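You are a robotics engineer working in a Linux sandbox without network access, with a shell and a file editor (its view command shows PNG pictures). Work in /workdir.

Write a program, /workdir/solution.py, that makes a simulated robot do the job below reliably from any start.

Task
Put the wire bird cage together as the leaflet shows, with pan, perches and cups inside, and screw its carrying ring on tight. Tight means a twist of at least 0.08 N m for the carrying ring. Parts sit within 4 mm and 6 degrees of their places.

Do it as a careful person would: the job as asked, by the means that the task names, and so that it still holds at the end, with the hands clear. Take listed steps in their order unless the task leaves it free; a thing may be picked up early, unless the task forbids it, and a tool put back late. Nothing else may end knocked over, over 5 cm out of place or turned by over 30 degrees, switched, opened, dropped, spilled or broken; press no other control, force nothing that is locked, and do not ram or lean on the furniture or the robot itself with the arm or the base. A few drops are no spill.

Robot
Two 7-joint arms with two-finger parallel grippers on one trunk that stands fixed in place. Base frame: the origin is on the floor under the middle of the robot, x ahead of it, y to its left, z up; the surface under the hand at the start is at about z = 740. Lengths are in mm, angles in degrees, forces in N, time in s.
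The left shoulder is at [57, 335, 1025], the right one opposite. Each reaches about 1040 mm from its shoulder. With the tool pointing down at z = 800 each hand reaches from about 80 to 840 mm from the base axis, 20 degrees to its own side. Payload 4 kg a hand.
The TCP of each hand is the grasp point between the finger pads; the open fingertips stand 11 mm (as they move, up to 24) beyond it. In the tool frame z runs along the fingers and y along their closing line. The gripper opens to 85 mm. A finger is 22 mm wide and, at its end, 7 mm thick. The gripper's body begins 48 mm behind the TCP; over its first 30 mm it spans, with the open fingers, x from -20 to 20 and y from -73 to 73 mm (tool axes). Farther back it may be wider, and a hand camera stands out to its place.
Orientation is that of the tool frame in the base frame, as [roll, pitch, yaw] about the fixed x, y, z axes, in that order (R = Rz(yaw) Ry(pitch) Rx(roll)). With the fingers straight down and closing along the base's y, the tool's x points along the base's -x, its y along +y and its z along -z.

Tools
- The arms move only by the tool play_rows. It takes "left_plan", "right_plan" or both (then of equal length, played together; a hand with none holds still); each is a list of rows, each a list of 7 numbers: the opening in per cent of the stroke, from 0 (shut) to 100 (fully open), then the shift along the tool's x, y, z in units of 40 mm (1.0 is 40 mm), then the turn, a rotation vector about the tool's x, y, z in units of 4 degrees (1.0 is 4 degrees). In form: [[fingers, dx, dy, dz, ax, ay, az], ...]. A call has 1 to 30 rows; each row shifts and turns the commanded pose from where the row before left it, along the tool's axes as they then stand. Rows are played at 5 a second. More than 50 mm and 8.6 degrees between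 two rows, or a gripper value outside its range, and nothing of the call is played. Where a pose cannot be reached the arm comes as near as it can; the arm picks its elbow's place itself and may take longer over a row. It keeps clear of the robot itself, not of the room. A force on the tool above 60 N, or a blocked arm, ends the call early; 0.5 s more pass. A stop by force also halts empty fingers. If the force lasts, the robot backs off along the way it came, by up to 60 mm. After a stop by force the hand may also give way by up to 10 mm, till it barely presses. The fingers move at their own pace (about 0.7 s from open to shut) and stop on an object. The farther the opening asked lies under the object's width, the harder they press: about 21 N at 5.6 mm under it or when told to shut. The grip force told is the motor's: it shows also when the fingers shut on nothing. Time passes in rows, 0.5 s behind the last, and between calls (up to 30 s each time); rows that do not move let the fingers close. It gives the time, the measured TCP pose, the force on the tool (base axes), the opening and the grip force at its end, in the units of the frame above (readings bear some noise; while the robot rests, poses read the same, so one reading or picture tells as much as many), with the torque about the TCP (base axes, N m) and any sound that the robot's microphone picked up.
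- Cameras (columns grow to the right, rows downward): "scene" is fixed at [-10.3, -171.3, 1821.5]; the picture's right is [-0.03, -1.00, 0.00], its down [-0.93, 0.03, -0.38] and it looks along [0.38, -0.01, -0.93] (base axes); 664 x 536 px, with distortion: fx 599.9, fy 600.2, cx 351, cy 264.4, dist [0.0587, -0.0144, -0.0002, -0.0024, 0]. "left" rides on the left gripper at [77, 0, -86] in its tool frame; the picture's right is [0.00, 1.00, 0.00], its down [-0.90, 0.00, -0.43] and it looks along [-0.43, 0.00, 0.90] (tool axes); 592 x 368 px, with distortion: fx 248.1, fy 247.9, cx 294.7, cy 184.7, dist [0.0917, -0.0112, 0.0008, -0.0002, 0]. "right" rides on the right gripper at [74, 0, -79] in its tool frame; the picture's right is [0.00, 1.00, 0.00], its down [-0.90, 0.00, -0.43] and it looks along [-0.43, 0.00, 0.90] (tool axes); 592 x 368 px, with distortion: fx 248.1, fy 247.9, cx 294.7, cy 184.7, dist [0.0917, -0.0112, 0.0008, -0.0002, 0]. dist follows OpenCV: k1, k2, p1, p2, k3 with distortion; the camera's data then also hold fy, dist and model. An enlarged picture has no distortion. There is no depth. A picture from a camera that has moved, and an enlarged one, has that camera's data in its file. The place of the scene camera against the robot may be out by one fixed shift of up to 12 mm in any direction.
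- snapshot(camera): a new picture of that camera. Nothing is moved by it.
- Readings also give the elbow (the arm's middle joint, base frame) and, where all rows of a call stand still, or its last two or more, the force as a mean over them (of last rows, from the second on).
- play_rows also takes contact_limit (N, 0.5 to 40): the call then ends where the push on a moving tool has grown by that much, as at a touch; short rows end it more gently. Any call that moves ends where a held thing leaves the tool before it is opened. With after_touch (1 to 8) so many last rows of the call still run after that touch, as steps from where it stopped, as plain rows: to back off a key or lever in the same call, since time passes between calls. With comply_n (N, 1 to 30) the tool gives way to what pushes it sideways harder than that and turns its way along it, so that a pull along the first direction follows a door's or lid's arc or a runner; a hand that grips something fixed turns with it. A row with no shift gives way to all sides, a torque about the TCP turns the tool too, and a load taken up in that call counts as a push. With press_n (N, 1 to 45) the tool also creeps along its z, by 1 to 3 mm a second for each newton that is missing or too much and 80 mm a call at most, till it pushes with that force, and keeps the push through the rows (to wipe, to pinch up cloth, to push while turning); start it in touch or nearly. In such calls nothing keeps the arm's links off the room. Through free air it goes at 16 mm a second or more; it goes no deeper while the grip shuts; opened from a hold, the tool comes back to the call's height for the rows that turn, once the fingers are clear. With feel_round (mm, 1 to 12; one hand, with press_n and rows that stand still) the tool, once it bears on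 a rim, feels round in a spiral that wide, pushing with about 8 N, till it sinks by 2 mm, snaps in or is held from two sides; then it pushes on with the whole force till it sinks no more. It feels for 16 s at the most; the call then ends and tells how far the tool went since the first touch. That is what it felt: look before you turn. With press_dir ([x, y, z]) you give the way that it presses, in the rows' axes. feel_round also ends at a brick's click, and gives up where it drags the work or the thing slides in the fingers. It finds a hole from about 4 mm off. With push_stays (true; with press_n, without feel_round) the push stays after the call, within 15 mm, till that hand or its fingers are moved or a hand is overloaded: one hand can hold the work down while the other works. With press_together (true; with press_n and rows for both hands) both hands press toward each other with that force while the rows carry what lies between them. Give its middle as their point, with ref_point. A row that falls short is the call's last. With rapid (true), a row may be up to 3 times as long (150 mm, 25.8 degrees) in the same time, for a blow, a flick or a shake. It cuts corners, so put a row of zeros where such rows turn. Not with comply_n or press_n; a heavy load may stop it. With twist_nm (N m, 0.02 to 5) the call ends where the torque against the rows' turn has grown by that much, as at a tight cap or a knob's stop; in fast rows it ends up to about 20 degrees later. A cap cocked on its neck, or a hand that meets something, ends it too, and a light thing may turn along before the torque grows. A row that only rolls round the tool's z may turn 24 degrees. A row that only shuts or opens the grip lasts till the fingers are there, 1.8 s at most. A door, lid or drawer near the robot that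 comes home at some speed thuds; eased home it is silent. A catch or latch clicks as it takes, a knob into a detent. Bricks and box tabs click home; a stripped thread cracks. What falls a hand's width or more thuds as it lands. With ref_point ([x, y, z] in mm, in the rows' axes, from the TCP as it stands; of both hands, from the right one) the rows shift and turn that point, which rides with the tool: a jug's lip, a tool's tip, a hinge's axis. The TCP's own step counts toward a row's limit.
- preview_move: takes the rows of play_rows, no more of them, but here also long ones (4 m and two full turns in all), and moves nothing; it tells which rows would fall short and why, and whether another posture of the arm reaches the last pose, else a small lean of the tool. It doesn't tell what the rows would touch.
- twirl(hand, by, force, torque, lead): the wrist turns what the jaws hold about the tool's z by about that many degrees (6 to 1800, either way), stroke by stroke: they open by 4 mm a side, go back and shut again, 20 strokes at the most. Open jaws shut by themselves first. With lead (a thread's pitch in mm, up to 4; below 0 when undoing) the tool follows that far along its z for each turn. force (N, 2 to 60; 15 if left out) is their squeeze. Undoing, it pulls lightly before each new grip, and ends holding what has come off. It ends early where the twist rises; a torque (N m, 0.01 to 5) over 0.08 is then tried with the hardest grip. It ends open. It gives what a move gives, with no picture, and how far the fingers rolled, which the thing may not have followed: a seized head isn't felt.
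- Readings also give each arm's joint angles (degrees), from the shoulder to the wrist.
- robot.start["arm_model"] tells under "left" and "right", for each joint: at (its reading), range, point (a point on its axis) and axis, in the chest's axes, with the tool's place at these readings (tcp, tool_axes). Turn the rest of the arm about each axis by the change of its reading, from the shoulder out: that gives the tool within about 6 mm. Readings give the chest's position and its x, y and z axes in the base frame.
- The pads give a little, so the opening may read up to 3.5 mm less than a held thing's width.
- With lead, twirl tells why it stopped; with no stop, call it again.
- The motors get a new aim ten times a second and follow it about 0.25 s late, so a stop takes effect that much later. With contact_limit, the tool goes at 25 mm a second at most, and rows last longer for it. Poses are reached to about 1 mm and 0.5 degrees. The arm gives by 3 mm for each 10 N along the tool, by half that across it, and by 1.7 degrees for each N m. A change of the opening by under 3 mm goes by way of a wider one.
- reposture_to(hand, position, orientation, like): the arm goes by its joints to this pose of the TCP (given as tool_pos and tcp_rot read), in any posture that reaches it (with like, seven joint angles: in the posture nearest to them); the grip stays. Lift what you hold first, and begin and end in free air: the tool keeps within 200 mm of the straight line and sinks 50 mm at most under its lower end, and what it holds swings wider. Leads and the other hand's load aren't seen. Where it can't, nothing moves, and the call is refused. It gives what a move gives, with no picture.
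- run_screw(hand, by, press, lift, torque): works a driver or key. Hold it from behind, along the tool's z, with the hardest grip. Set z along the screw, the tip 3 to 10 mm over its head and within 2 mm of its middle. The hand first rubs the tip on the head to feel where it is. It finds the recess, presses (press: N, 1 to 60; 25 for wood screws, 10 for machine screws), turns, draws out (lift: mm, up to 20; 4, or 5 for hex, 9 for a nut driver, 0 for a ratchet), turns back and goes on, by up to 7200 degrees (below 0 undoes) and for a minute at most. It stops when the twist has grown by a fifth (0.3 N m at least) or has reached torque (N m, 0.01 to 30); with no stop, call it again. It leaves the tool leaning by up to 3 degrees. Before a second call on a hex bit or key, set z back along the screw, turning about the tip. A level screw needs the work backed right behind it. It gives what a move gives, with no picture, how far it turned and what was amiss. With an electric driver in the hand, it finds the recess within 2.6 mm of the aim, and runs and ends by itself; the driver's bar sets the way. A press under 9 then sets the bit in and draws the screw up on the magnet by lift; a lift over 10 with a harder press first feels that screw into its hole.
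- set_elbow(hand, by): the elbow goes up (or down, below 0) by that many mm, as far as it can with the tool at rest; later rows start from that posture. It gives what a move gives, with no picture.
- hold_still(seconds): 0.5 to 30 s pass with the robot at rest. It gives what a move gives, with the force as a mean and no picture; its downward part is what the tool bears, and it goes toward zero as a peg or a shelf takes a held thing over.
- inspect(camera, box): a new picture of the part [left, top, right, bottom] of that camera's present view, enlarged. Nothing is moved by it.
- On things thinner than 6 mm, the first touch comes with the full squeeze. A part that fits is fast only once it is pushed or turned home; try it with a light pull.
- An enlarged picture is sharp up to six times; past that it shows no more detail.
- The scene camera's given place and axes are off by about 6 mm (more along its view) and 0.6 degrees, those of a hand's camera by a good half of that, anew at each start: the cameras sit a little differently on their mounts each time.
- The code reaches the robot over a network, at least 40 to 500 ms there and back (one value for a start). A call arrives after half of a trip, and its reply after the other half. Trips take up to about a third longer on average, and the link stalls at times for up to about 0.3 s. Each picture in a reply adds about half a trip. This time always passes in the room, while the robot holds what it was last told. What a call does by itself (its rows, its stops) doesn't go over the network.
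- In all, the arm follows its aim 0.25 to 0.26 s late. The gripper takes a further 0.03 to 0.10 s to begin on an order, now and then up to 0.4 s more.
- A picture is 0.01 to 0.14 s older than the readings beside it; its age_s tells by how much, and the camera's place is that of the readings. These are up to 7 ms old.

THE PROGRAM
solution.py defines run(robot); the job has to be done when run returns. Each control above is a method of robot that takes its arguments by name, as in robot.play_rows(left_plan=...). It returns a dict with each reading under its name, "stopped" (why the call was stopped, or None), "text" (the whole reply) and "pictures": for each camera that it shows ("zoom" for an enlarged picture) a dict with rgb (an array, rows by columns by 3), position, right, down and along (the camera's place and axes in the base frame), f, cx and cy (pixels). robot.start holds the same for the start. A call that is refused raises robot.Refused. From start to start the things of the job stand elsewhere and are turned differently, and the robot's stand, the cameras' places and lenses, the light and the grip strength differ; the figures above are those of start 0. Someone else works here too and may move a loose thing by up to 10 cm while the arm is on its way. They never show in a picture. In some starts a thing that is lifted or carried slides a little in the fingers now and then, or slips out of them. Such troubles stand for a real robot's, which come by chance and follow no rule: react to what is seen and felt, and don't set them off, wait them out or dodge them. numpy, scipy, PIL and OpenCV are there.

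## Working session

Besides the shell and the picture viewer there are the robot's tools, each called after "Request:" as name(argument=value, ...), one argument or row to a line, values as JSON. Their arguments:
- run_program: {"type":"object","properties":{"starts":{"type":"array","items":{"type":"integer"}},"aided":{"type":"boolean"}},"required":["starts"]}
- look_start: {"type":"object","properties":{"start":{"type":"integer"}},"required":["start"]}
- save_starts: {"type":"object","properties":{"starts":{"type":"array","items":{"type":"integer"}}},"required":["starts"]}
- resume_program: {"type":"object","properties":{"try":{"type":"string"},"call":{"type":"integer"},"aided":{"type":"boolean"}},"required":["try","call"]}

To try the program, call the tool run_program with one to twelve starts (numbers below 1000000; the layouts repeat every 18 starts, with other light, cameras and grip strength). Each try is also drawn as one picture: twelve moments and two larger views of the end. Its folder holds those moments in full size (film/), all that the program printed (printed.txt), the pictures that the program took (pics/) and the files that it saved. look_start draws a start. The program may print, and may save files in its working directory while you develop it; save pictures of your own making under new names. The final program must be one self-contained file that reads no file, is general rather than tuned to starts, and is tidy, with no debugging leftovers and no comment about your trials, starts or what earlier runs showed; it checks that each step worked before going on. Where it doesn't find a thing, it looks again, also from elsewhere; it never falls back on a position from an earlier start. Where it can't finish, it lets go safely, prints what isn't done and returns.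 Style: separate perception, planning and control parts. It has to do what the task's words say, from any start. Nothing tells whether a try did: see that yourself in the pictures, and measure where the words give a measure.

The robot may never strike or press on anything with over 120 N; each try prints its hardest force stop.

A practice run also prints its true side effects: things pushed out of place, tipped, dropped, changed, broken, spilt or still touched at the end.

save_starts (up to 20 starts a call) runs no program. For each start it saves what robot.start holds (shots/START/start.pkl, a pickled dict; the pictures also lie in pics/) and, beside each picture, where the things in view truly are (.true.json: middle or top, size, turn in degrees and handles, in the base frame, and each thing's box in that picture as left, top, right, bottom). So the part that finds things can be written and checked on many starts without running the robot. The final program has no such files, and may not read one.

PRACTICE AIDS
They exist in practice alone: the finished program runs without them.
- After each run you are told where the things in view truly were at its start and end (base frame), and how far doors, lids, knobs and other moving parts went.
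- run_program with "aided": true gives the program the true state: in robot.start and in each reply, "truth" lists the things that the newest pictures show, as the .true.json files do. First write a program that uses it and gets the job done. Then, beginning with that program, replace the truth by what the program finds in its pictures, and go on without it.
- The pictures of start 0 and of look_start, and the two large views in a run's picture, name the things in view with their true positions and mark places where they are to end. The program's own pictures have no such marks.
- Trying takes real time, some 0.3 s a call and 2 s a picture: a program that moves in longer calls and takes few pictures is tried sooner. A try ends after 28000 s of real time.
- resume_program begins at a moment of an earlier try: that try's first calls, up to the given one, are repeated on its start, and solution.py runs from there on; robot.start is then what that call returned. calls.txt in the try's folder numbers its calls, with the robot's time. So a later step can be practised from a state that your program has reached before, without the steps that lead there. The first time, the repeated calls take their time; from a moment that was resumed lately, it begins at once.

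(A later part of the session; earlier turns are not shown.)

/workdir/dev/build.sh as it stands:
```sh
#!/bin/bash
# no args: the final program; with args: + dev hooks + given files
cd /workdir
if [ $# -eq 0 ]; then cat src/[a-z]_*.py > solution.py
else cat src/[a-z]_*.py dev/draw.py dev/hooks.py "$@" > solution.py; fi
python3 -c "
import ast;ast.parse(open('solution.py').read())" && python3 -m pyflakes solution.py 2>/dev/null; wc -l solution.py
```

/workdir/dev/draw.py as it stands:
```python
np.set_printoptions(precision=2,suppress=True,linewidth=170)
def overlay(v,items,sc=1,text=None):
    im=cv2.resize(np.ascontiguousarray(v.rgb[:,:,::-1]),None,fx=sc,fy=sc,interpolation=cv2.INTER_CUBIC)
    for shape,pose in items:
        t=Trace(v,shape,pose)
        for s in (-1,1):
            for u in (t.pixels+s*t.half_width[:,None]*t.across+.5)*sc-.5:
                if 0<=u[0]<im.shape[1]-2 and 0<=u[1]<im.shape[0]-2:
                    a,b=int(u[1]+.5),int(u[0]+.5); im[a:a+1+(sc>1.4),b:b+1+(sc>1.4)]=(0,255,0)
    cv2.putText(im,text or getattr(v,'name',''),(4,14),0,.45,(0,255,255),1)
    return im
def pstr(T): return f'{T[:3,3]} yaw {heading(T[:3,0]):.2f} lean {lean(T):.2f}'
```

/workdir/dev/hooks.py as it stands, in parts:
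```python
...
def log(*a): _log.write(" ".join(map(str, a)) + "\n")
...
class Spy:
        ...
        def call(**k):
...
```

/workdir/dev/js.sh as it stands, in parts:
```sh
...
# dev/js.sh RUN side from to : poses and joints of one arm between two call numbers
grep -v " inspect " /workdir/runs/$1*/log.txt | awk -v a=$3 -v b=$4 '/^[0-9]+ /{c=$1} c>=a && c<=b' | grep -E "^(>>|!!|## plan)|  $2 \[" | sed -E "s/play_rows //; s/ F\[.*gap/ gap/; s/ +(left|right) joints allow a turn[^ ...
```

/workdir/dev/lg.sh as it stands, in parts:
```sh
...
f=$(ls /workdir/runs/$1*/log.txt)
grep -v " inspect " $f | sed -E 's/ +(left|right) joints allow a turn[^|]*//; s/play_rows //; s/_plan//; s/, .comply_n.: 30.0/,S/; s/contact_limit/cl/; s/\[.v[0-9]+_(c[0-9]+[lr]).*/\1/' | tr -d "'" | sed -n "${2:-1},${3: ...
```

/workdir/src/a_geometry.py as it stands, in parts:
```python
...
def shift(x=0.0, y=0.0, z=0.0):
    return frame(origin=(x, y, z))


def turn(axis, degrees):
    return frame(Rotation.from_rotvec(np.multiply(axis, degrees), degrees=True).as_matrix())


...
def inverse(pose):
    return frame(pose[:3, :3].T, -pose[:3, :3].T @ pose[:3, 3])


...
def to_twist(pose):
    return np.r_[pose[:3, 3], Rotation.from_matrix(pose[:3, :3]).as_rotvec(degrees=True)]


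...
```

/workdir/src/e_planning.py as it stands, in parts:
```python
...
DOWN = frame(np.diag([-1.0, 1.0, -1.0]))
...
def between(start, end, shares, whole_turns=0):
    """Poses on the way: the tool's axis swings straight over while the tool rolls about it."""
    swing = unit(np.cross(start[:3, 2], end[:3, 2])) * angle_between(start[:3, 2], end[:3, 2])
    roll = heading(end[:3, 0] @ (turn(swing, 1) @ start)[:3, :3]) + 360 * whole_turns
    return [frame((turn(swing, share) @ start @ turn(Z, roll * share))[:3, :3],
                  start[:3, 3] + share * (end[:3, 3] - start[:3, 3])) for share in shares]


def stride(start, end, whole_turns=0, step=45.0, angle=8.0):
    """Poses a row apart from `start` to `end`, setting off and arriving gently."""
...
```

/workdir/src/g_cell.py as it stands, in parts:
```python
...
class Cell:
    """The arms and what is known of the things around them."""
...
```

```bash
cd /workdir && cat > dev/x7.py <<'PYEOF'
def run(robot):
    robot = Spy(robot); cell = Cell(robot); L, R = cell.arms
    def st(x, y, z, pitch=0, yaw=180): return shift(x, y, z) @ turn(Y, -pitch) @ turn(Z, yaw) @ DOWN
    def prev(arm, goal, turns=0, n=None):
        poses = stride(arm.aim, goal, turns) if n is None else between(arm.aim, goal, np.linspace(0, 1, n + 1)[1:], turns)
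        steps = (to_twist(inverse(a) @ b) / [40, 40, 40, 4, 4, 4] for a, b in zip([arm.aim, *poses], poses))
        t0 = time.time(); r = robot.preview_move(**{arm.side + "_plan": [[100, *map(float, s)] for s in steps][:30]})
        log("PREVIEW", round(time.time() - t0, 2), {k: v for k, v in r.items() if k != "pictures"})
    def go(arm, p):
        try: arm.go(p)
        except Trouble as e: log("TROUBLE", e)
    def elbow(arm, by):
        log("elbow", arm.elbow); arm.call("set_elbow", hand=arm.side, by=by); log("elbow", arm.elbow)
    go(L, st(400, 470, 1090))
    for p in (st(420, -140, 1090), st(490, -140, 1090, 33), st(490, -560, 1090, 33), st(420, -560, 1090), st(442, -642, 950), st(350, -229, 1000), st(312, -103, 1000, 0, 250)): go(R, p)
    prev(R, st(400, -379, 1000)); prev(R, st(490, 60, 1000)); prev(R, st(490, 60, 1000), 0, 3); prev(R, st(490, -300, 1000), 1, 4)
    elbow(R, 40); go(R, st(500, -450, 1090)); elbow(R, 100)
    R.call("reposture_to", hand="right", position=[500, -450, 1090], orientation=[180, 0, 0], like=[-15, 20, 0, 75, 0, 85, 0]); R.aim = R.pose
    go(R, st(500, -100, 950)); elbow(R, -80); elbow(R, 60); go(R, st(400, -600, 950)); elbow(R, 30); elbow(R, 30); elbow(R, -30)
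    go(R, st(400, -600, 950, 0, 190))
PYEOF
dev/build.sh dev/x7.py
```

```text
2103 solution.py
```

Request:
run_program(
  starts=[56],
  aided=true,
)

```text
start 56: the program ran to its end; ended at 61 s after 24 calls; force stops 0; side effects: none; picture: runs/027_start56/film.png
truly, at the start (base frame, mm): cage base middle [449.0, -84.0, 818.0], turned -91.0 degrees; tin pan middle [342.0, -364.0, 758.0], turned -85.0 degrees; cage roof middle [575.0, -454.0, 789.0], turned 76.0 degrees; long cage wall middle [577.0, 297.0, 819.0], turned -88.0 degrees; long cage wall middle [507.0, 294.0, 819.0], turned -88.0 degrees; ringed cage wall middle [290.0, 5.0, 761.0], turned 85.0 degrees; cage door wall middle [334.0, 288.0, 819.0], turned -88.0 degrees; wooden perch middle [368.0, 182.0, 764.0], turned -88.0 degrees; blue feed cup middle [292.0, -159.0, 756.0], turned 20.0 degrees; wooden perch middle [369.0, 139.0, 764.0], turned -88.0 degrees; blue feed cup middle [391.0, -616.0, 756.0], turned 124.0 degrees; carrying ring middle [306.0, -546.0, 774.0], turned 23.0 degrees; parts board middle [445.0, 257.0, 755.0], turned -88.0 degrees; leaflet middle [764.0, -27.0, 873.0], turned -90.0 degrees
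truly, at the end (base frame, mm): cage base middle [449.0, -84.0, 818.0], turned -91.0 degrees; tin pan middle [342.0, -364.0, 758.0], turned -85.0 degrees; cage roof middle [575.0, -454.0, 789.0], turned 76.0 degrees; long cage wall middle [577.0, 297.0, 819.0], turned -88.0 degrees; long cage wall middle [507.0, 294.0, 819.0], turned -88.0 degrees; ringed cage wall middle [290.0, 5.0, 761.0], turned 85.0 degrees; cage door wall middle [334.0, 288.0, 819.0], turned -88.0 degrees; wooden perch middle [368.0, 182.0, 764.0], turned -88.0 degrees; blue feed cup middle [292.0, -159.0, 756.0], turned 20.0 degrees; wooden perch middle [369.0, 139.0, 764.0], turned -88.0 degrees; blue feed cup middle [391.0, -616.0, 756.0], turned 124.0 degrees; carrying ring middle [306.0, -546.0, 774.0], turned 23.0 degrees; parts board middle [443.0, -390.0, 744.0], turned -85.0 degrees; parts board middle [445.0, 257.0, 755.0], turned -88.0 degrees
```

```bash
cd /workdir && sed -E 's/play_rows //; s/ F\[.*gap/ gap/; s/ +(left|right) joints allow a turn[^|]*//' runs/027*/log.txt | grep -v preview_move | cut -c1-620 | tail -n +7
```

```text
6 18.6 {'right_plan': 7}  r [441.0, -641.5, 950.8] [-180.0, 0.1, -0.1] gap 85.3 J[106, -40, 124, 87, 34, 72, 13]
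7 21.9 {'right_plan': 12}  r [350.0, -229.1, 1000.5] [179.8, 0.0, -0.1] gap 85.3 J[126, -6, 104, 114, 7, 65, -25]
8 25.1 {'right_plan': 12}  r [312.0, -103.3, 1000.8] [179.9, 0.1, 70.1] gap 85.3 J[157, -23, 96, 109, 24, 70, 1]
PREVIEW 0.38 {'stopped': None, 'text': 'every row is in reach', 'every row is in reach': '', 'truth': [{'name': 'cage base', 'centre': [449.0, -84.0, 818.0], 'size': [236.0, 176.0, 156.0], 'yaw': -91.0, 'tilt': 0, 'foot_top_z': [740.0, 896.0]}, {'name': 'tin pan', 'centre': [342.0, -364.0, 758.0], 'size': [181.0, 121.0, 18.0], 'yaw': -85.0, 'tilt': 0, 'foot_top_z': [749.0, 767.0]}, {'name': 'cage roof', 'centre': [575.0, -454.0, 789.0], 'size': [222.0, 162.0, 85.0], 'yaw': 76.0, 'tilt': 3, 'foot_top_z': [740.0, 839.0]}, {'name': 'long cage wall', 'centre': [577.0, 297.0, 819.0], 'size': [192.0, 11.0, 140.0], 'yaw
PREVIEW 0.55 {'stopped': None, 'text': 'right hand would fall short: row 6, 7, 8, 9, 10, 11, 12 (row 6: joint 1 at its end (1 is at the shoulder); short by 9.0 mm and 2.0 degrees; another posture of the arm reaches the last pose)', 'right hand would fall short': 'row 6, 7, 8, 9, 10, 11, 12 (row 6: joint 1 at its end (1 is at the shoulder); short by 9.0 mm and 2.0 degrees; another posture of the arm reaches the last pose)', 'truth': [{'name': 'cage base', 'centre': [449.0, -84.0, 818.0], 'size': [236.0, 176.0, 156.0], 'yaw': -91.0, 'tilt': 0, 'foot_top_z': [740.0, 896.0]}, {'name': 'tin pan', 'centre': [342.0, -36
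PREVIEW 0.5 {'stopped': None, 'text': 'right hand would fall short: row 2, 3 (row 2: joint 1 at its end (1 is at the shoulder); short by 50.0 mm and 15.0 degrees; another posture of the arm reaches the last pose)', 'right hand would fall short': 'row 2, 3 (row 2: joint 1 at its end (1 is at the shoulder); short by 50.0 mm and 15.0 degrees; another posture of the arm reaches the last pose)', 'truth': [{'name': 'cage base', 'centre': [449.0, -84.0, 818.0], 'size': [236.0, 176.0, 156.0], 'yaw': -91.0, 'tilt': 0, 'foot_top_z': [740.0, 896.0]}, {'name': 'tin pan', 'centre': [342.0, -364.0, 758.0], 'size': [181.0, 121.
PREVIEW 1.24 {'stopped': None, 'text': 'right hand would fall short: row 3, 4 (row 3: joint 1, 7 at its end (1 is at the shoulder); short by 59.0 mm and 98.0 degrees; another posture of the arm reaches the last pose)', 'right hand would fall short': 'row 3, 4 (row 3: joint 1, 7 at its end (1 is at the shoulder); short by 59.0 mm and 98.0 degrees; another posture of the arm reaches the last pose)', 'truth': [{'name': 'cage base', 'centre': [449.0, -84.0, 818.0], 'size': [236.0, 176.0, 156.0], 'yaw': -91.0, 'tilt': 0, 'foot_top_z': [740.0, 896.0]}, {'name': 'tin pan', 'centre': [342.0, -364.0, 758.0], 'size': [181.
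elbow [ 210.6 -382.2 1416.6]
13 28.4 set_elbow {'hand': 'right', 'by': 40}  r [312.0, -103.5, 1000.9] [179.9, 0.1, 70.0] gap 85.3 J[171, -10, 125, 109, 9, 66, 20]  
elbow [ 133.3 -326.6 1441.1]
14 31.6 {'right_plan': 12}  r [500.1, -450.3, 1090.1] [180.0, 0.3, -0.2] gap 85.3 J[136, -23, 140, 75, 15, 88, 5]
elbow [ 188.8 -429.4 1412.8]
15 33.2 set_elbow {'hand': 'right', 'by': 100}  r [500.0, -449.9, 1090.3] [180.0, 0.2, -0.1] gap 85.3 J[146, -21, 156, 75, 8, 86, 11]  right hand out of reach, approached as far as the arm can: row 1
elbow [ 188.3 -396.7 1420.5]
16 41.6 reposture_to {'hand': 'right', 'position': [500, -450, 1090], 'orientation': [180, 0, 0], 'like': [-15, 20, 0, 75, 0, 85, 0]}  r [499.8, -449.8, 1090.1] [179.7, 0.1, -0.2] gap 85.3 J[-20, 20, -7, 74, 3, 86, 13]  
17 44.5 {'right_plan': 11}  r [500.0, -98.9, 951.9] [179.9, 0.0, 0.1] gap 85.3 J[19, 31, -13, 84, 7, 66, -34]
elbow [ 265.1 -263.2 1388.6]
18 47.4 set_elbow {'hand': 'right', 'by': -80}  r [500.1, -99.2, 952.0] [-179.8, -0.2, 0.1] gap 85.3 J[-8, 48, -70, 83, 45, 80, -64]  
elbow [ 367.2 -378.8 1307.1]
elbow [ 367.2 -378.8 1307.1]
19 49.4 set_elbow {'hand': 'right', 'by': 60}  r [500.1, -99.0, 952.2] [-179.8, -0.2, 0.1] gap 85.3 J[2, 37, -44, 83, 26, 70, -49]  
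elbow [ 311.1 -330.6 1362. ]
20 53.1 {'right_plan': 14}  r [400.0, -600.3, 948.8] [-179.7, -0.2, 0.1] gap 85.3 J[-69, 30, -46, 96, 23, 64, 17]
elbow [ 124.5 -524.3 1392. ]
21 54.9 set_elbow {'hand': 'right', 'by': 30}  r [400.0, -600.4, 948.8] [-179.7, -0.1, 0.2] gap 85.3 J[-56, 25, -25, 96, 11, 61, 28]  
elbow [ 150.9 -480.2 1409.5]
elbow [ 150.9 -480.2 1409.5]
22 56.6 set_elbow {'hand': 'right', 'by': 30}  r [400.0, -600.5, 948.8] [-179.7, -0.2, 0.2] gap 85.3 J[-44, 23, -8, 97, 3, 61, 36]  right hand out of reach, approached as far as the arm can: row 1
elbow [ 172.1 -446.2 1413.3]
elbow [ 172.1 -446.2 1413.3]
23 59.0 set_elbow {'hand': 'right', 'by': -30}  r [400.0, -600.4, 949.0] [-179.7, -0.2, 0.2] gap 85.3 J[-72, 31, -50, 96, 26, 65, 15]  
elbow [ 119.9 -533.6 1383.6]
24 60.6 {'right_plan': 4}  r [400.3, -600.3, 948.9] [-179.7, -0.2, 10.3] gap 85.3 J[-73, 32, -52, 96, 27, 66, 24]
```

```bash
cd /workdir && grep -E "^## thing|^## plan perch" runs/026_start59/log.txt | cut -c1-130; echo; grep -v " inspect " runs/026_start61/log.txt | awk '/plan perch/{n++} n==2' | sed -E 's/play_rows //; s/ +(left|right) joints allow a turn[^|]*//; s/ J\[.*//; s/, .press_dir[^]]*]//; s/, .comply_n.: 30.0//' | cut -c1-175 | head -27
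```

```text
## thing leaflet [824.18 -43.11 735.  ] yaw -87.65 lean 0.00
## thing base [578.57 -27.45 741.52] yaw -1.36 lean 0.21
## thing rack [519.49 241.2  740.69] yaw -87.01 lean 0.41
## thing door wall [403.68 270.22 751.13] yaw -87.09 lean 4.19
## thing ringed wall [478.03 274.25 751.19] yaw -87.10 lean 5.70
## thing long wall [573.22 279.68 751.35] yaw -87.03 lean 4.29
## thing long wall [643.19 283.38 751.45] yaw -87.00 lean 4.27
## thing perch [443.91 164.35 763.87] yaw 93.14 lean 89.62
## thing perch [531.16  58.55 744.75] yaw 88.73 lean 90.34
## thing roof [ 591.59 -375.15  752.87] yaw 93.95 lean 0.71
## thing pan [ 419.51 -378.11  751.09] yaw 93.94 lean 1.41
## thing cup [ 517.94 -616.12  742.08] yaw 0.83 lean 0.36
## thing cup [ 698.98 -592.7   741.73] yaw 10.25 lean 0.15
## thing carrying ring [ 544.96 -547.61  749.87] yaw 75.38 lean 0.27
## plan perch right grip 0 cost 2.33 from [443.91 164.35 763.87] yaw 93.14 lean 89.62 to [-40.   0. 105.] yaw 0.00 lean 90.00
## plan perch left grip 0 cost 2.38 from [443.91 164.35 763.87] yaw 93.14 lean 89.62 to [-40.   0. 105.] yaw 0.00 lean 90.00

## plan perch right grip 0 cost 1.83 from [349.27  21.42 766.19] yaw -95.07 lean 89.87 to [-40.   0. 105.] yaw 180.00 lean 90.00
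>> pick cpu 164
193 446.2 {'right_plan': 14}  r [349.6, 25.7, 838.1] [-177.4, -0.4, 175.2] F[0.0, -0.6, -0.2] M[0.02, -0.03, -0.01] gap 28.4
  fit 93 PERCH q=0.90 n=188 [349.81  21.61 766.01] yaw -95.13 lean 89.29 moved [-0.24 -0.17 -0.51 -0.59 -0.06  0.06] ['v070_c194r']
195 447.8 {'right_plan': 4}  r [350.6, 23.8, 806.2] [-177.3, -0.4, 174.6] F[-0.1, 0.5, 0.3] M[-0.01, 0.01, 0.0] gap 28.4
196 449.5 {'right_plan': 5, 'contact_limit': 4}  r [350.1, 21.6, 777.1] [-177.3, -0.5, 174.6] F[-1.3, -0.7, 0.4] M[0.01, -0.01, 0.01] gap 28.4
197 451.1 {'right_plan': 5, 'press_n': 2.5}  r [350.1, 21.9, 773.3] [-177.4, -0.4, 174.6] F[-0.1, -0.8, 2.7] M[0.01, -0.04, 0.01] gap 28.4
198 452.2 {'right_plan': 1}  r [350.1, 22.5, 773.4] [-177.6, -0.4, 174.6] F[-0.4, 1.2, 1.9] M[0.09, 0.01, 0.03] gap 9.5
199 453.8 {'right_plan': 5}  r [350.1, 21.6, 817.7] [-177.4, -0.4, 174.6] F[-0.6, -0.5, -0.3] M[-0.01, 0.02, -0.01] gap 9.5
>> set_in cpu 164
200 460.3 {'right_plan': 20}  r [321.7, -233.3, 931.6] [179.6, 0.4, 89.3] F[-0.6, 0.4, 0.4] M[-0.02, -0.02, 0.04] gap 9.5
  fit 94 PERCH q=0.76 n=133 [ 321.84 -230.75  924.39] yaw 179.28 lean 88.78 moved [-0.67  0.22  2.44 -1.32 -0.27 -0.01] ['v071_c201r']
  fit 95 BASE q=0.65 n=600 [ 360.32 -234.85  740.65] yaw -0.19 lean 0.25 moved [-1.31  0.04 -0.78  0.05  0.3   0.12] ['v072_c202r']
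203 462.0 {'right_plan': 2}  r [320.8, -237.0, 918.6] [179.7, 2.2, 89.8] F[-0.1, 1.2, 0.5] M[-0.01, -0.04, 0.0] gap 9.5
>> lower cpu 166
204 463.6 {'right_plan': 11, 'contact_limit': 3}  r [321.2, -237.7, 899.7] [179.7, 2.6, 89.9] F[0.9, 0.9, -0.2] M[0.02, 0.04, 0.01] gap 9.5
205 465.4 {'right_plan': 6, 'press_n': 4}  r [320.9, -237.2, 894.4] [179.6, 3.0, 89.9] F[-0.1, -0.5, 3.1] M[-0.2, -0.01, 0.02] gap 9.5
## landed [-0.55 41.39 -0.88  1.14  0.07 -0.12] [-0.1 -0.5  3.1]
## stuck [-0.55 41.39 -0.88  1.14  0.07 -0.12]
206 466.8 {'right_plan': 4}  r [320.7, -237.6, 918.2] [179.7, 2.6, 89.8] F[-0.2, -0.7, 0.0] M[-0.03, 0.0, 0.02] gap 9.5
  fit 96 PERCH q=0.89 n=122 [ 320.99 -232.28  908.13] yaw 179.96 lean 93.99 moved [-0.17 -2.72  3.09  3.01  0.18  0.  ] ['v073_c207r']
  fit 97 BASE q=0.61 n=600 [ 360.03 -235.24  741.6 ] yaw -0.20 lean 0.43 moved [-0.29 -0.4   0.94 -0.14  0.12 -0.01] ['v074_c208r']
209 468.6 {'right_plan': 3}  r [319.9, -240.3, 921.7] [179.9, -0.7, 89.9] F[0.1, -1.7, 0.3] M[0.04, 0.0, 0.0] gap 9.5
>> lower cpu 167
210 470.4 {'right_plan': 11, 'contact_limit': 3}  r [320.7, -240.6, 898.6] [179.9, -0.7, 89.9] F[-0.4, 0.0, -0.4] M[0.02, -0.02, 0.0] gap 9.5
211 472.1 {'right_plan': 6, 'press_n': 4}  r [321.2, -240.3, 895.3] [179.8, -0.3, 89.9] F[-0.3, -0.6, 4.1] M[-0.25, -0.04, -0.02] gap 9.5
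## landed [-0.99 38.8  -0.34  0.7   0.26 -0.04] [-0.3 -0.6  4.1]
```

```bash
cd /workdir; wc -l src/*; cat src/a_geometry.py src/b_shapes.py
```

```text
   88 src/a_geometry.py
  295 src/b_shapes.py
  192 src/c_fitting.py
  185 src/d_spotting.py
  267 src/e_planning.py
  204 src/f_control.py
  262 src/g_cell.py
  150 src/h_choosing.py
  370 src/i_job.py
 2013 total
import contextlib
import itertools
from dataclasses import dataclass, field
from functools import cached_property, lru_cache

import cv2
import numpy as np
from scipy.sparse.csgraph import dijkstra
from scipy.spatial.transform import Rotation


# ----------------------------------------------------------------------------
# Rigid frames (4 x 4 matrices; mm and degrees)
# ----------------------------------------------------------------------------

X, Y, Z = np.eye(3)
SAME = np.eye(4)


def frame(axes=np.eye(3), origin=(0, 0, 0)):
    result = np.eye(4)
    result[:3, :3] = axes
    result[:3, 3] = origin
    return result


def shift(x=0.0, y=0.0, z=0.0):
    return frame(origin=(x, y, z))


def turn(axis, degrees):
    return frame(Rotation.from_rotvec(np.multiply(axis, degrees), degrees=True).as_matrix())


def level(x, y, z, yaw):
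    return shift(x, y, z) @ turn(Z, yaw)


def inverse(pose):
    return frame(pose[:3, :3].T, -pose[:3, :3].T @ pose[:3, 3])


def carry(pose, points):
    """Points of the frame `pose`, expressed in its parent."""
    return np.asarray(points, float) @ pose[:3, :3].T + pose[:3, 3]


def from_twist(twist):
    """The frame for three shifts and a rotation vector."""
    return frame(Rotation.from_rotvec(twist[3:], degrees=True).as_matrix(), twist[:3])


def to_twist(pose):
    return np.r_[pose[:3, 3], Rotation.from_matrix(pose[:3, :3]).as_rotvec(degrees=True)]


def apart(first, second):
    """Distance and angle between two frames."""
    twist = to_twist(inverse(first) @ second)
    return np.linalg.norm(twist[:3]), np.linalg.norm(twist[3:])


def unit(vectors):
    vectors = np.asarray(vectors, float)
    return vectors / np.maximum(np.linalg.norm(vectors, axis=-1, keepdims=True), 1e-9)


def angle_between(first, second):
    return np.degrees(np.arccos(np.clip((unit(first) * unit(second)).sum(-1), -1, 1)))


def heading(vector):
    return np.degrees(np.arctan2(vector[1], vector[0]))


def lean(pose):
    """Angle between a frame's z and the vertical."""
    return angle_between(pose[:3, 2], Z)


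def levelled(pose):
    return level(*pose[:3, 3], heading(pose[:3, 0]))


def wrapped(degrees, period=360):
    return (degrees + period / 2) % period - period / 2


# ----------------------------------------------------------------------------
# Perception: the shapes of the kit's parts and of the hand
# ----------------------------------------------------------------------------

class Shape:
    """A rigid thing as the camera sees it: edges, wires, boxes and a body of revolution about z.

    `lines` are rows of two ends and a wire radius (0 for a plain edge); `boxes` and the
    `profile` of (radius, height) pairs are opaque; `bulk` are the boxes that a hand must avoid;
    `vague` are more lines, which help to spot the thing but not to measure it; a wall's
    `fittings` are the shape of the wires that tell its kind and its sides apart.
    """

    def __init__(self, lines=(), boxes=(), profile=(), bulk=None, vague=(), fittings=None):
        self.fittings = fittings
        self.lines, self.vague = (np.array(rows, float).reshape(-1, 7) for rows in (lines, vague))
        self.boxes = np.array(boxes, float).reshape(-1, 2, 3)
        self.profile = np.array(profile, float).reshape(-1, 2)
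        ends = np.vstack([self.lines[:, :3] - self.lines[:, 6:], self.lines[:, 3:6] + self.lines[:, 6:],
                          self.boxes.reshape(-1, 3), np.reshape([] if bulk is None else bulk, (-1, 3)),
                          *(np.c_[side * self.profile[:, [0, 0]], self.profile[:, 1]] for side in (-1, 1))])
        self.low, self.high = ends.min(0), ends.max(0)
        self.middle, self.radius = (self.low + self.high) / 2, np.linalg.norm(self.high - self.low) / 2
        self.corners = np.array(list(itertools.product(*zip(self.low, self.high))))
        self.bulk = np.array([(self.low, self.high)] if bulk is None else bulk, float)

    @cached_property
    def skin(self):
        """Points all over the faces of the bulk."""
        points = []
        for low, high in self.bulk:
            grid = np.stack(np.meshgrid(*(np.linspace(a, b, 2 + int((b - a) // 16)) for a, b in zip(low, high))), -1)
            points.append(grid[((grid == low) | (grid == high)).any(-1)])
        return np.vstack(points)

    def distance(self, points):
        """How far the nearest of the points is from the bulk (negative inside)."""
        beyond = np.maximum(self.bulk[:, 0, None] - points, points - self.bulk[:, 1, None])
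        return (np.linalg.norm(np.maximum(beyond, 0), axis=-1) + np.minimum(beyond.max(-1), 0)).min()

    def flanks(self, eye):
        """The straight sides of the body of revolution, as seen from `eye`."""
        lines = []
        for (r0, z0), (r1, z1) in zip(self.profile, self.profile[1:]):
            if z1 - z0 < 4:
                continue
            cosine = (r0 + (r1 - r0) * (eye[2] - z0) / (z1 - z0)) / max(np.hypot(*eye[:2]), 1e-6)
            if abs(cosine) < 1:
                for angle in np.arctan2(eye[1], eye[0]) + np.array([-1, 1]) * np.arccos(cosine):
                    c, s = np.cos(angle), np.sin(angle)
                    lines.append((r0 * c, r0 * s, z0, r1 * c, r1 * s, z1, 0))
        return np.array(lines).reshape(-1, 7)

    def outline(self, eye, spacing, roughly=False):
        """Points, directions and wire radii along all lines that `eye` can see."""
        vague = self.vague if roughly else self.vague[:0]
        lines = np.vstack([vague, self.lines, self.flanks(eye)])
        spans = lines[:, 3:6] - lines[:, :3]
        ends = np.cumsum(np.linalg.norm(spans, axis=1))
        walked = np.arange(spacing / 2, ends[-1], spacing)
        index = np.searchsorted(ends, walked)
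        tangents = unit(spans)[index]
        points = lines[index, 3:6] - tangents * (ends[index] - walked)[:, None]
        seen = (index < len(vague)) | ~self.hides(points, eye)
        return points[seen], tangents[seen], lines[index, 6][seen]

    def hides(self, points, eye):
        """Which points have an opaque part of this shape between them and `eye`."""
        way = eye - points
        way = np.where(abs(way) < 1e-9, 1e-9, way)
        hidden = np.zeros(len(points), bool)
        for low, high in self.boxes:
            first, second = (low + 0.1 - points) / way, (high - 0.1 - points) / way
            enter, leave = np.minimum(first, second).max(1), np.maximum(first, second).min(1)
            hidden |= (leave > np.maximum(enter, 0)) & (enter < 1)
        if len(self.profile):
            radii, heights = self.profile.T
            size = max(np.ptp(heights), radii.max())
            nearest = np.maximum(((np.array([0, 0, heights.mean()]) - points) * unit(way)).sum(1) - 1.2 * size, 0)
            steps = nearest[:, None] + np.r_[0.5, 1, np.linspace(2, 2.4 * size, 16)]
            probes = points[:, None] + unit(way)[:, None] * steps[..., None]
            wall = np.interp(probes[..., 2], heights, radii)
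            between = (probes[..., 2] > heights[0] + 0.1) & (probes[..., 2] < heights[-1] - 0.1)
            hidden |= (between & (np.hypot(probes[..., 0], probes[..., 1]) < wall - 0.15)).any(1)
        return hidden


def chain(points, radius=0.0):
    return [(*a, *b, radius) for a, b in zip(points, points[1:])]


def loop(points, radius=0.0):
    return chain([*points, points[0]], radius)


def arc(radius, first, last, steps, pose=SAME):
    angles = np.radians(np.linspace(first, last, steps + 1))
    return list(carry(pose, np.c_[np.cos(angles), np.sin(angles), 0 * angles] * radius))


def circle(radius, pose=SAME, wire=0.0):
    return chain(arc(radius, 0, 360, 36, pose), wire)


def box(xs, ys, zs):
    return tuple(zip(sorted(xs), sorted(ys), sorted(zs)))


def centred(half_x, half_y, zs):
    return box((-half_x, half_x), (-half_y, half_y), zs)


def lid(of_box, wire=0.0):
    """The four upper edges of a box."""
    (x0, y0, _), (x1, y1, z) = of_box
    return loop([(x0, y0, z), (x1, y0, z), (x1, y1, z), (x0, y1, z)], wire)


# The base's frame: origin under its middle, x along its length.
FLOOR_Z = 14.0
POST_TOP = 156.0
WALL_AT = (100.0, 70.0)

# A wall's frame: origin in the middle of its lower edge, x along it, y toward the inside of the cage.
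WALL_HEIGHT, WIRE, BAR, BAR_PITCH = 140.0, 1.5, 0.8, 13.32
HOOK_X, HOOK_Y, PERCH_Z = 40.0, 7.8, 91.0
HOLDER_X, HOLDER_Y, HOLDER_Z = 30.0, 22.7, 100.0

CUP_RADIUS, CUP_STEP, CUP_HEIGHT = 18.5, 16.0, 32.0
NUT_RADIUS, NUT_HEIGHT, LOOP_Z = 12.0, 12.0, 31.0
HUB_RADIUS, HUB_TOP, STUD_TOP = 12.5, 76.0, 85.0
PAN_HALF, PAN_HEIGHT = (90.3, 60.2), 18.0
BOARD_TOP = 9.0


def base_shape():
    """The plate with four posts; each post has a slot toward either neighbour."""
    plate = centred(117.1, 87.1, (0, FLOOR_Z - 0.9))
    lines, boxes, bulk = lid(plate), [plate], [plate]
    inner, bottom, slot, outer = -7.9, -3.45, 2.12, 7.9
    section = np.array([(outer, outer), (inner, outer), (inner, slot), (bottom, slot), (bottom, -slot),
                        (inner, -slot), (inner, inner), (-slot, inner), (-slot, bottom), (slot, bottom),
                        (slot, inner), (outer, inner)])
    blocks = np.array([(bottom, outer, bottom, outer), (inner, bottom, slot, outer), (slot, outer, inner, bottom),
                       (inner, -slot, inner, -slot), (inner, outer, inner, outer)])
    for sides in itertools.product((-1, 1), repeat=2):
        corners = (section + WALL_AT) * sides
        lines += loop([(x, y, POST_TOP) for x, y in corners])
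        lines += [(x, y, FLOOR_Z + 20, x, y, POST_TOP - 2, 0) for x, y in corners[[0, 1, 2, 5, 6, 7, 10, 11]]]
        *pieces, post = (box((block[:2] + WALL_AT[0]) * sides[0], (block[2:] + WALL_AT[1]) * sides[1],
                             (FLOOR_Z, POST_TOP)) for block in blocks)
        boxes += pieces
        bulk.append(post)
    return Shape(lines, boxes, bulk=bulk)


def wall_shape(half_width, fittings):
    """A wire frame with upright bars, two rails and the wires of its fittings."""
    end, top, bars = half_width - WIRE, WALL_HEIGHT - WIRE, int(half_width / 14)
    lines = loop([(-end, 0, WIRE), (end, 0, WIRE), (end, 0, top), (-end, 0, top)], WIRE)
    lines += [(x, 0, 4, x, 0, top - 3, BAR) for x in BAR_PITCH * np.arange(-bars, bars + 1)]
    lines += [(3 - end, 0, z, end - 3, 0, z, 1.05) for z in (30, 100)]
    extra = Shape(fittings)
    return Shape(lines + fittings, bulk=[centred(half_width, WIRE, (0, WALL_HEIGHT)), (extra.low, extra.high)],
                 fittings=extra)


def hook_wires():
    bend = [(-9.5, 0, 11), *arc(6.8, 180, 360, 6, turn(X, 90)), (9.5, 0, 11)]
    return [line for x in (-HOOK_X, HOOK_X) for line in chain(list(carry(shift(x, HOOK_Y, PERCH_Z + 1), bend)), 1.0)]


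def holder_wires():
    return [line for x in (-HOLDER_X, HOLDER_X) for line in circle(17, shift(x, HOLDER_Y, HOLDER_Z), 1.0)]


def door_wires():
    return loop([(33.4, 0, 30), *arc(33.4, 0, 180, 12, shift(z=79.8) @ turn(X, 90)), (-33.4, 0, 30)], 1.9)


def roof_shape():
    """A frame with a dome of wires that meet under the hub."""
    rim = 9.7
    outer, inner = centred(110.9, 80.9, (0, rim)), centred(96.8, 66.8, (0, rim))
    lines = lid(outer) + lid(inner) + lid(centred(110.9, 80.9, (0, 0))) + lid(centred(73.8, 51.7, (0, 42.1)), 0.9)
    lines += circle(HUB_RADIUS, shift(z=HUB_TOP)) + circle(17, shift(z=57.8))
    dome = [(99, 69, 31), (88, 61, 43), (74, 52, 51), (52, 36, 58), (13, 13, STUD_TOP)]
    boxes = [box((-110.9, 110.9), (side * 66.8, side * 80.9), (0, rim)) for side in (-1, 1)]
    boxes += [box((side * 96.8, side * 110.9), (-80.9, 80.9), (0, rim)) for side in (-1, 1)]
    return Shape(lines, boxes, [(17, 54), (17, 57.8), (HUB_RADIUS, 57.8), (HUB_RADIUS, HUB_TOP)],
                 [outer] + [centred(x, y, (0, z)) for x, y, z in dome])


def pan_shape():
    corner = 6.0
    rim = [point for k, sides in enumerate([(1, 1), (-1, 1), (-1, -1), (1, -1)]) for point in
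           arc(corner, 90 * k, 90 * k + 90, 3, shift(*np.multiply(np.subtract(PAN_HALF, corner), sides), PAN_HEIGHT))]
    x, y = np.subtract(PAN_HALF, 1)
    floor, upright = centred(x, y, (0, 1)), (0, PAN_HEIGHT)
    sides = [solid for side in (-1, 1) for solid in (box((-x, x), (side * y, side * (y + 1)), upright),
                                                     box((side * x, side * (x + 1)), (-y, y), upright))]
    return Shape(loop(rim), [centred(x, y, (0, PAN_HEIGHT - 1))], bulk=[floor, *sides], vague=lid(floor))


def cup_shape():
    lines = circle(10.8) + circle(CUP_RADIUS, shift(z=CUP_STEP))
    lines += circle(CUP_RADIUS, shift(z=CUP_HEIGHT)) + circle(16.1, shift(z=CUP_HEIGHT))
    return Shape(lines, profile=[(10.8, 0), (14.7, 8), (14.7, CUP_STEP), (CUP_RADIUS, CUP_STEP),
                                 (CUP_RADIUS, CUP_HEIGHT)])


def ring_shape():
    """A knurled nut under a loop that stands in its x-z plane."""
    lines = circle(NUT_RADIUS) + circle(NUT_RADIUS, shift(z=NUT_HEIGHT))
    lines += circle(16, shift(z=LOOP_Z) @ turn(X, 90), 2.2)
    return Shape(lines, profile=[(NUT_RADIUS, 0), (NUT_RADIUS, NUT_HEIGHT), (5, 15)])


def perch_shape():
    """A rod along z, with its origin in the middle."""
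    return Shape(circle(5, shift(z=-67)) + circle(5, shift(z=67)), profile=[(5, -67), (5, 67)])


RACK_SLOTS = (-115.0, -40.0, 55.4, 125.5)
RACK_MIDDLE = -35.0
RACK_PERCHES = (72.0, 115.0)
LYING = turn(X, 90)


def rack_shape():
    """The board with a pair of rails for each wall and two cradles for each perch."""
    board = centred(140, 165, (0, BOARD_TOP))
    rails = [box((RACK_MIDDLE - 55, RACK_MIDDLE + 55), (y + 2.45 * side, y + 11 * side), (BOARD_TOP, 31))
             for y in RACK_SLOTS for side in (-1, 1)]
    cradles = [box((x - 10, x + 10), (y - 5, y + 5), (BOARD_TOP, 26)) for x in RACK_PERCHES for y in (-35, -125)]
    return Shape([line for solid in [board] + rails for line in lid(solid)], [board] + rails,
                 bulk=[board] + rails + cradles)


def leaflet_shape():
    """A sheet that leans back on its stand, with the lines between its pictures."""
    half, sheet = 210.0, shift(0, -96.5, 2) @ turn(X, 63.1)
    strokes = [[(-half, 191), (-half, 0), (half, 0), (half, 191)], [(-half, 101), (half, 101)],
               [(-half, 191), (half, 191)], [(0, 0), (0, 191)], *([(x, 101), (x, 191)] for x in (-99.5, 99.5))]
    lines = [line for stroke in strokes for line in chain(list(carry(sheet, [(x, y, 0) for x, y in stroke])))]
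    steps = carry(sheet, np.outer(np.linspace(0, 295, 7), Y))
    return Shape(lines, bulk=[box((-half, half), (y, 96), (0, z)) for y, z in zip(steps[:, 1], steps[1:, 2])])


BASE, ROOF, PAN, CUP = base_shape(), roof_shape(), pan_shape(), cup_shape()
RING, PERCH, RACK, LEAFLET = ring_shape(), perch_shape(), rack_shape(), leaflet_shape()
LONG_WALL = wall_shape(95.85, hook_wires())
RINGED_WALL = wall_shape(65.85, holder_wires())
DOOR_WALL = wall_shape(65.85, door_wires())

FULL_GAP = 85.0


def fingertip(gap):
    """How far the fingertips stand beyond the TCP at an opening."""
    return np.sqrt(57.5 ** 2 - (gap / 2 - 5.7) ** 2) - 33.1


def pads_shape():
    """The edges of the open finger pads that the hand's own camera sees, in the tool frame."""
    tip, root, lines = 8.7, -28.7, []
    for side in (-1, 1):
        face, seam, back = side * 42.55, side * 44.03, side * 49.07
        lines += [(8, face, tip, -8, face, tip, 0), (-10.92, face, tip - 3, -10.92, face, root + 4, 0)]
        lines += [(10.92, y, tip - 5, 10.92, y, root + 2, 0) for y in (seam, back)]
        lines += [(10.92, seam, z, 10.92, back, z, 0) for z in (tip - 3.43, root)]
    return Shape(lines)


PADS = pads_shape()


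@lru_cache(maxsize=None)
def hand_shape(gap):
    """The gripper, its camera and the wrist, in the tool frame."""
    half, tip = gap / 2, fingertip(gap)
    solids = [centred(40, 44, (-135, -80)), box((-58, -30), (-16, 16), (-135, -74)), centred(48, 48, (-355, -125))]
    knuckle, crank = np.array([half + 32, tip - 48]), np.array([max(half + 32, 65), -61 - 0.28 * gap])
    links = np.linspace(knuckle, crank, 4)
    for side in (-1, 1):
        solids += [box((-11, 11), (side * half, side * (half + 7)), (tip - 40, tip)),
                   box((-7, 7), (side * (half + 7), side * (half + 13)), (tip - 42, tip - 9)),
                   box((-19, 19), (side * half, side * (half + 18)), (tip - 58, tip - 40)),
                   box((-19, 19), (side * max(half - 22, 0), side * (half + 18)), (-98, tip - 56))]
        solids += [box((-11, 11), (side * half, side * out), (-98, front + 2))
                   for out, front in zip(links[1:, 0], links[:-1, 1])]
    camera = [box((60, 102), (-15, 15), (-112, -72)), box((30, 92), (-47, 47), (-175, -108))]
    return Shape(boxes=solids, bulk=solids + camera)
```

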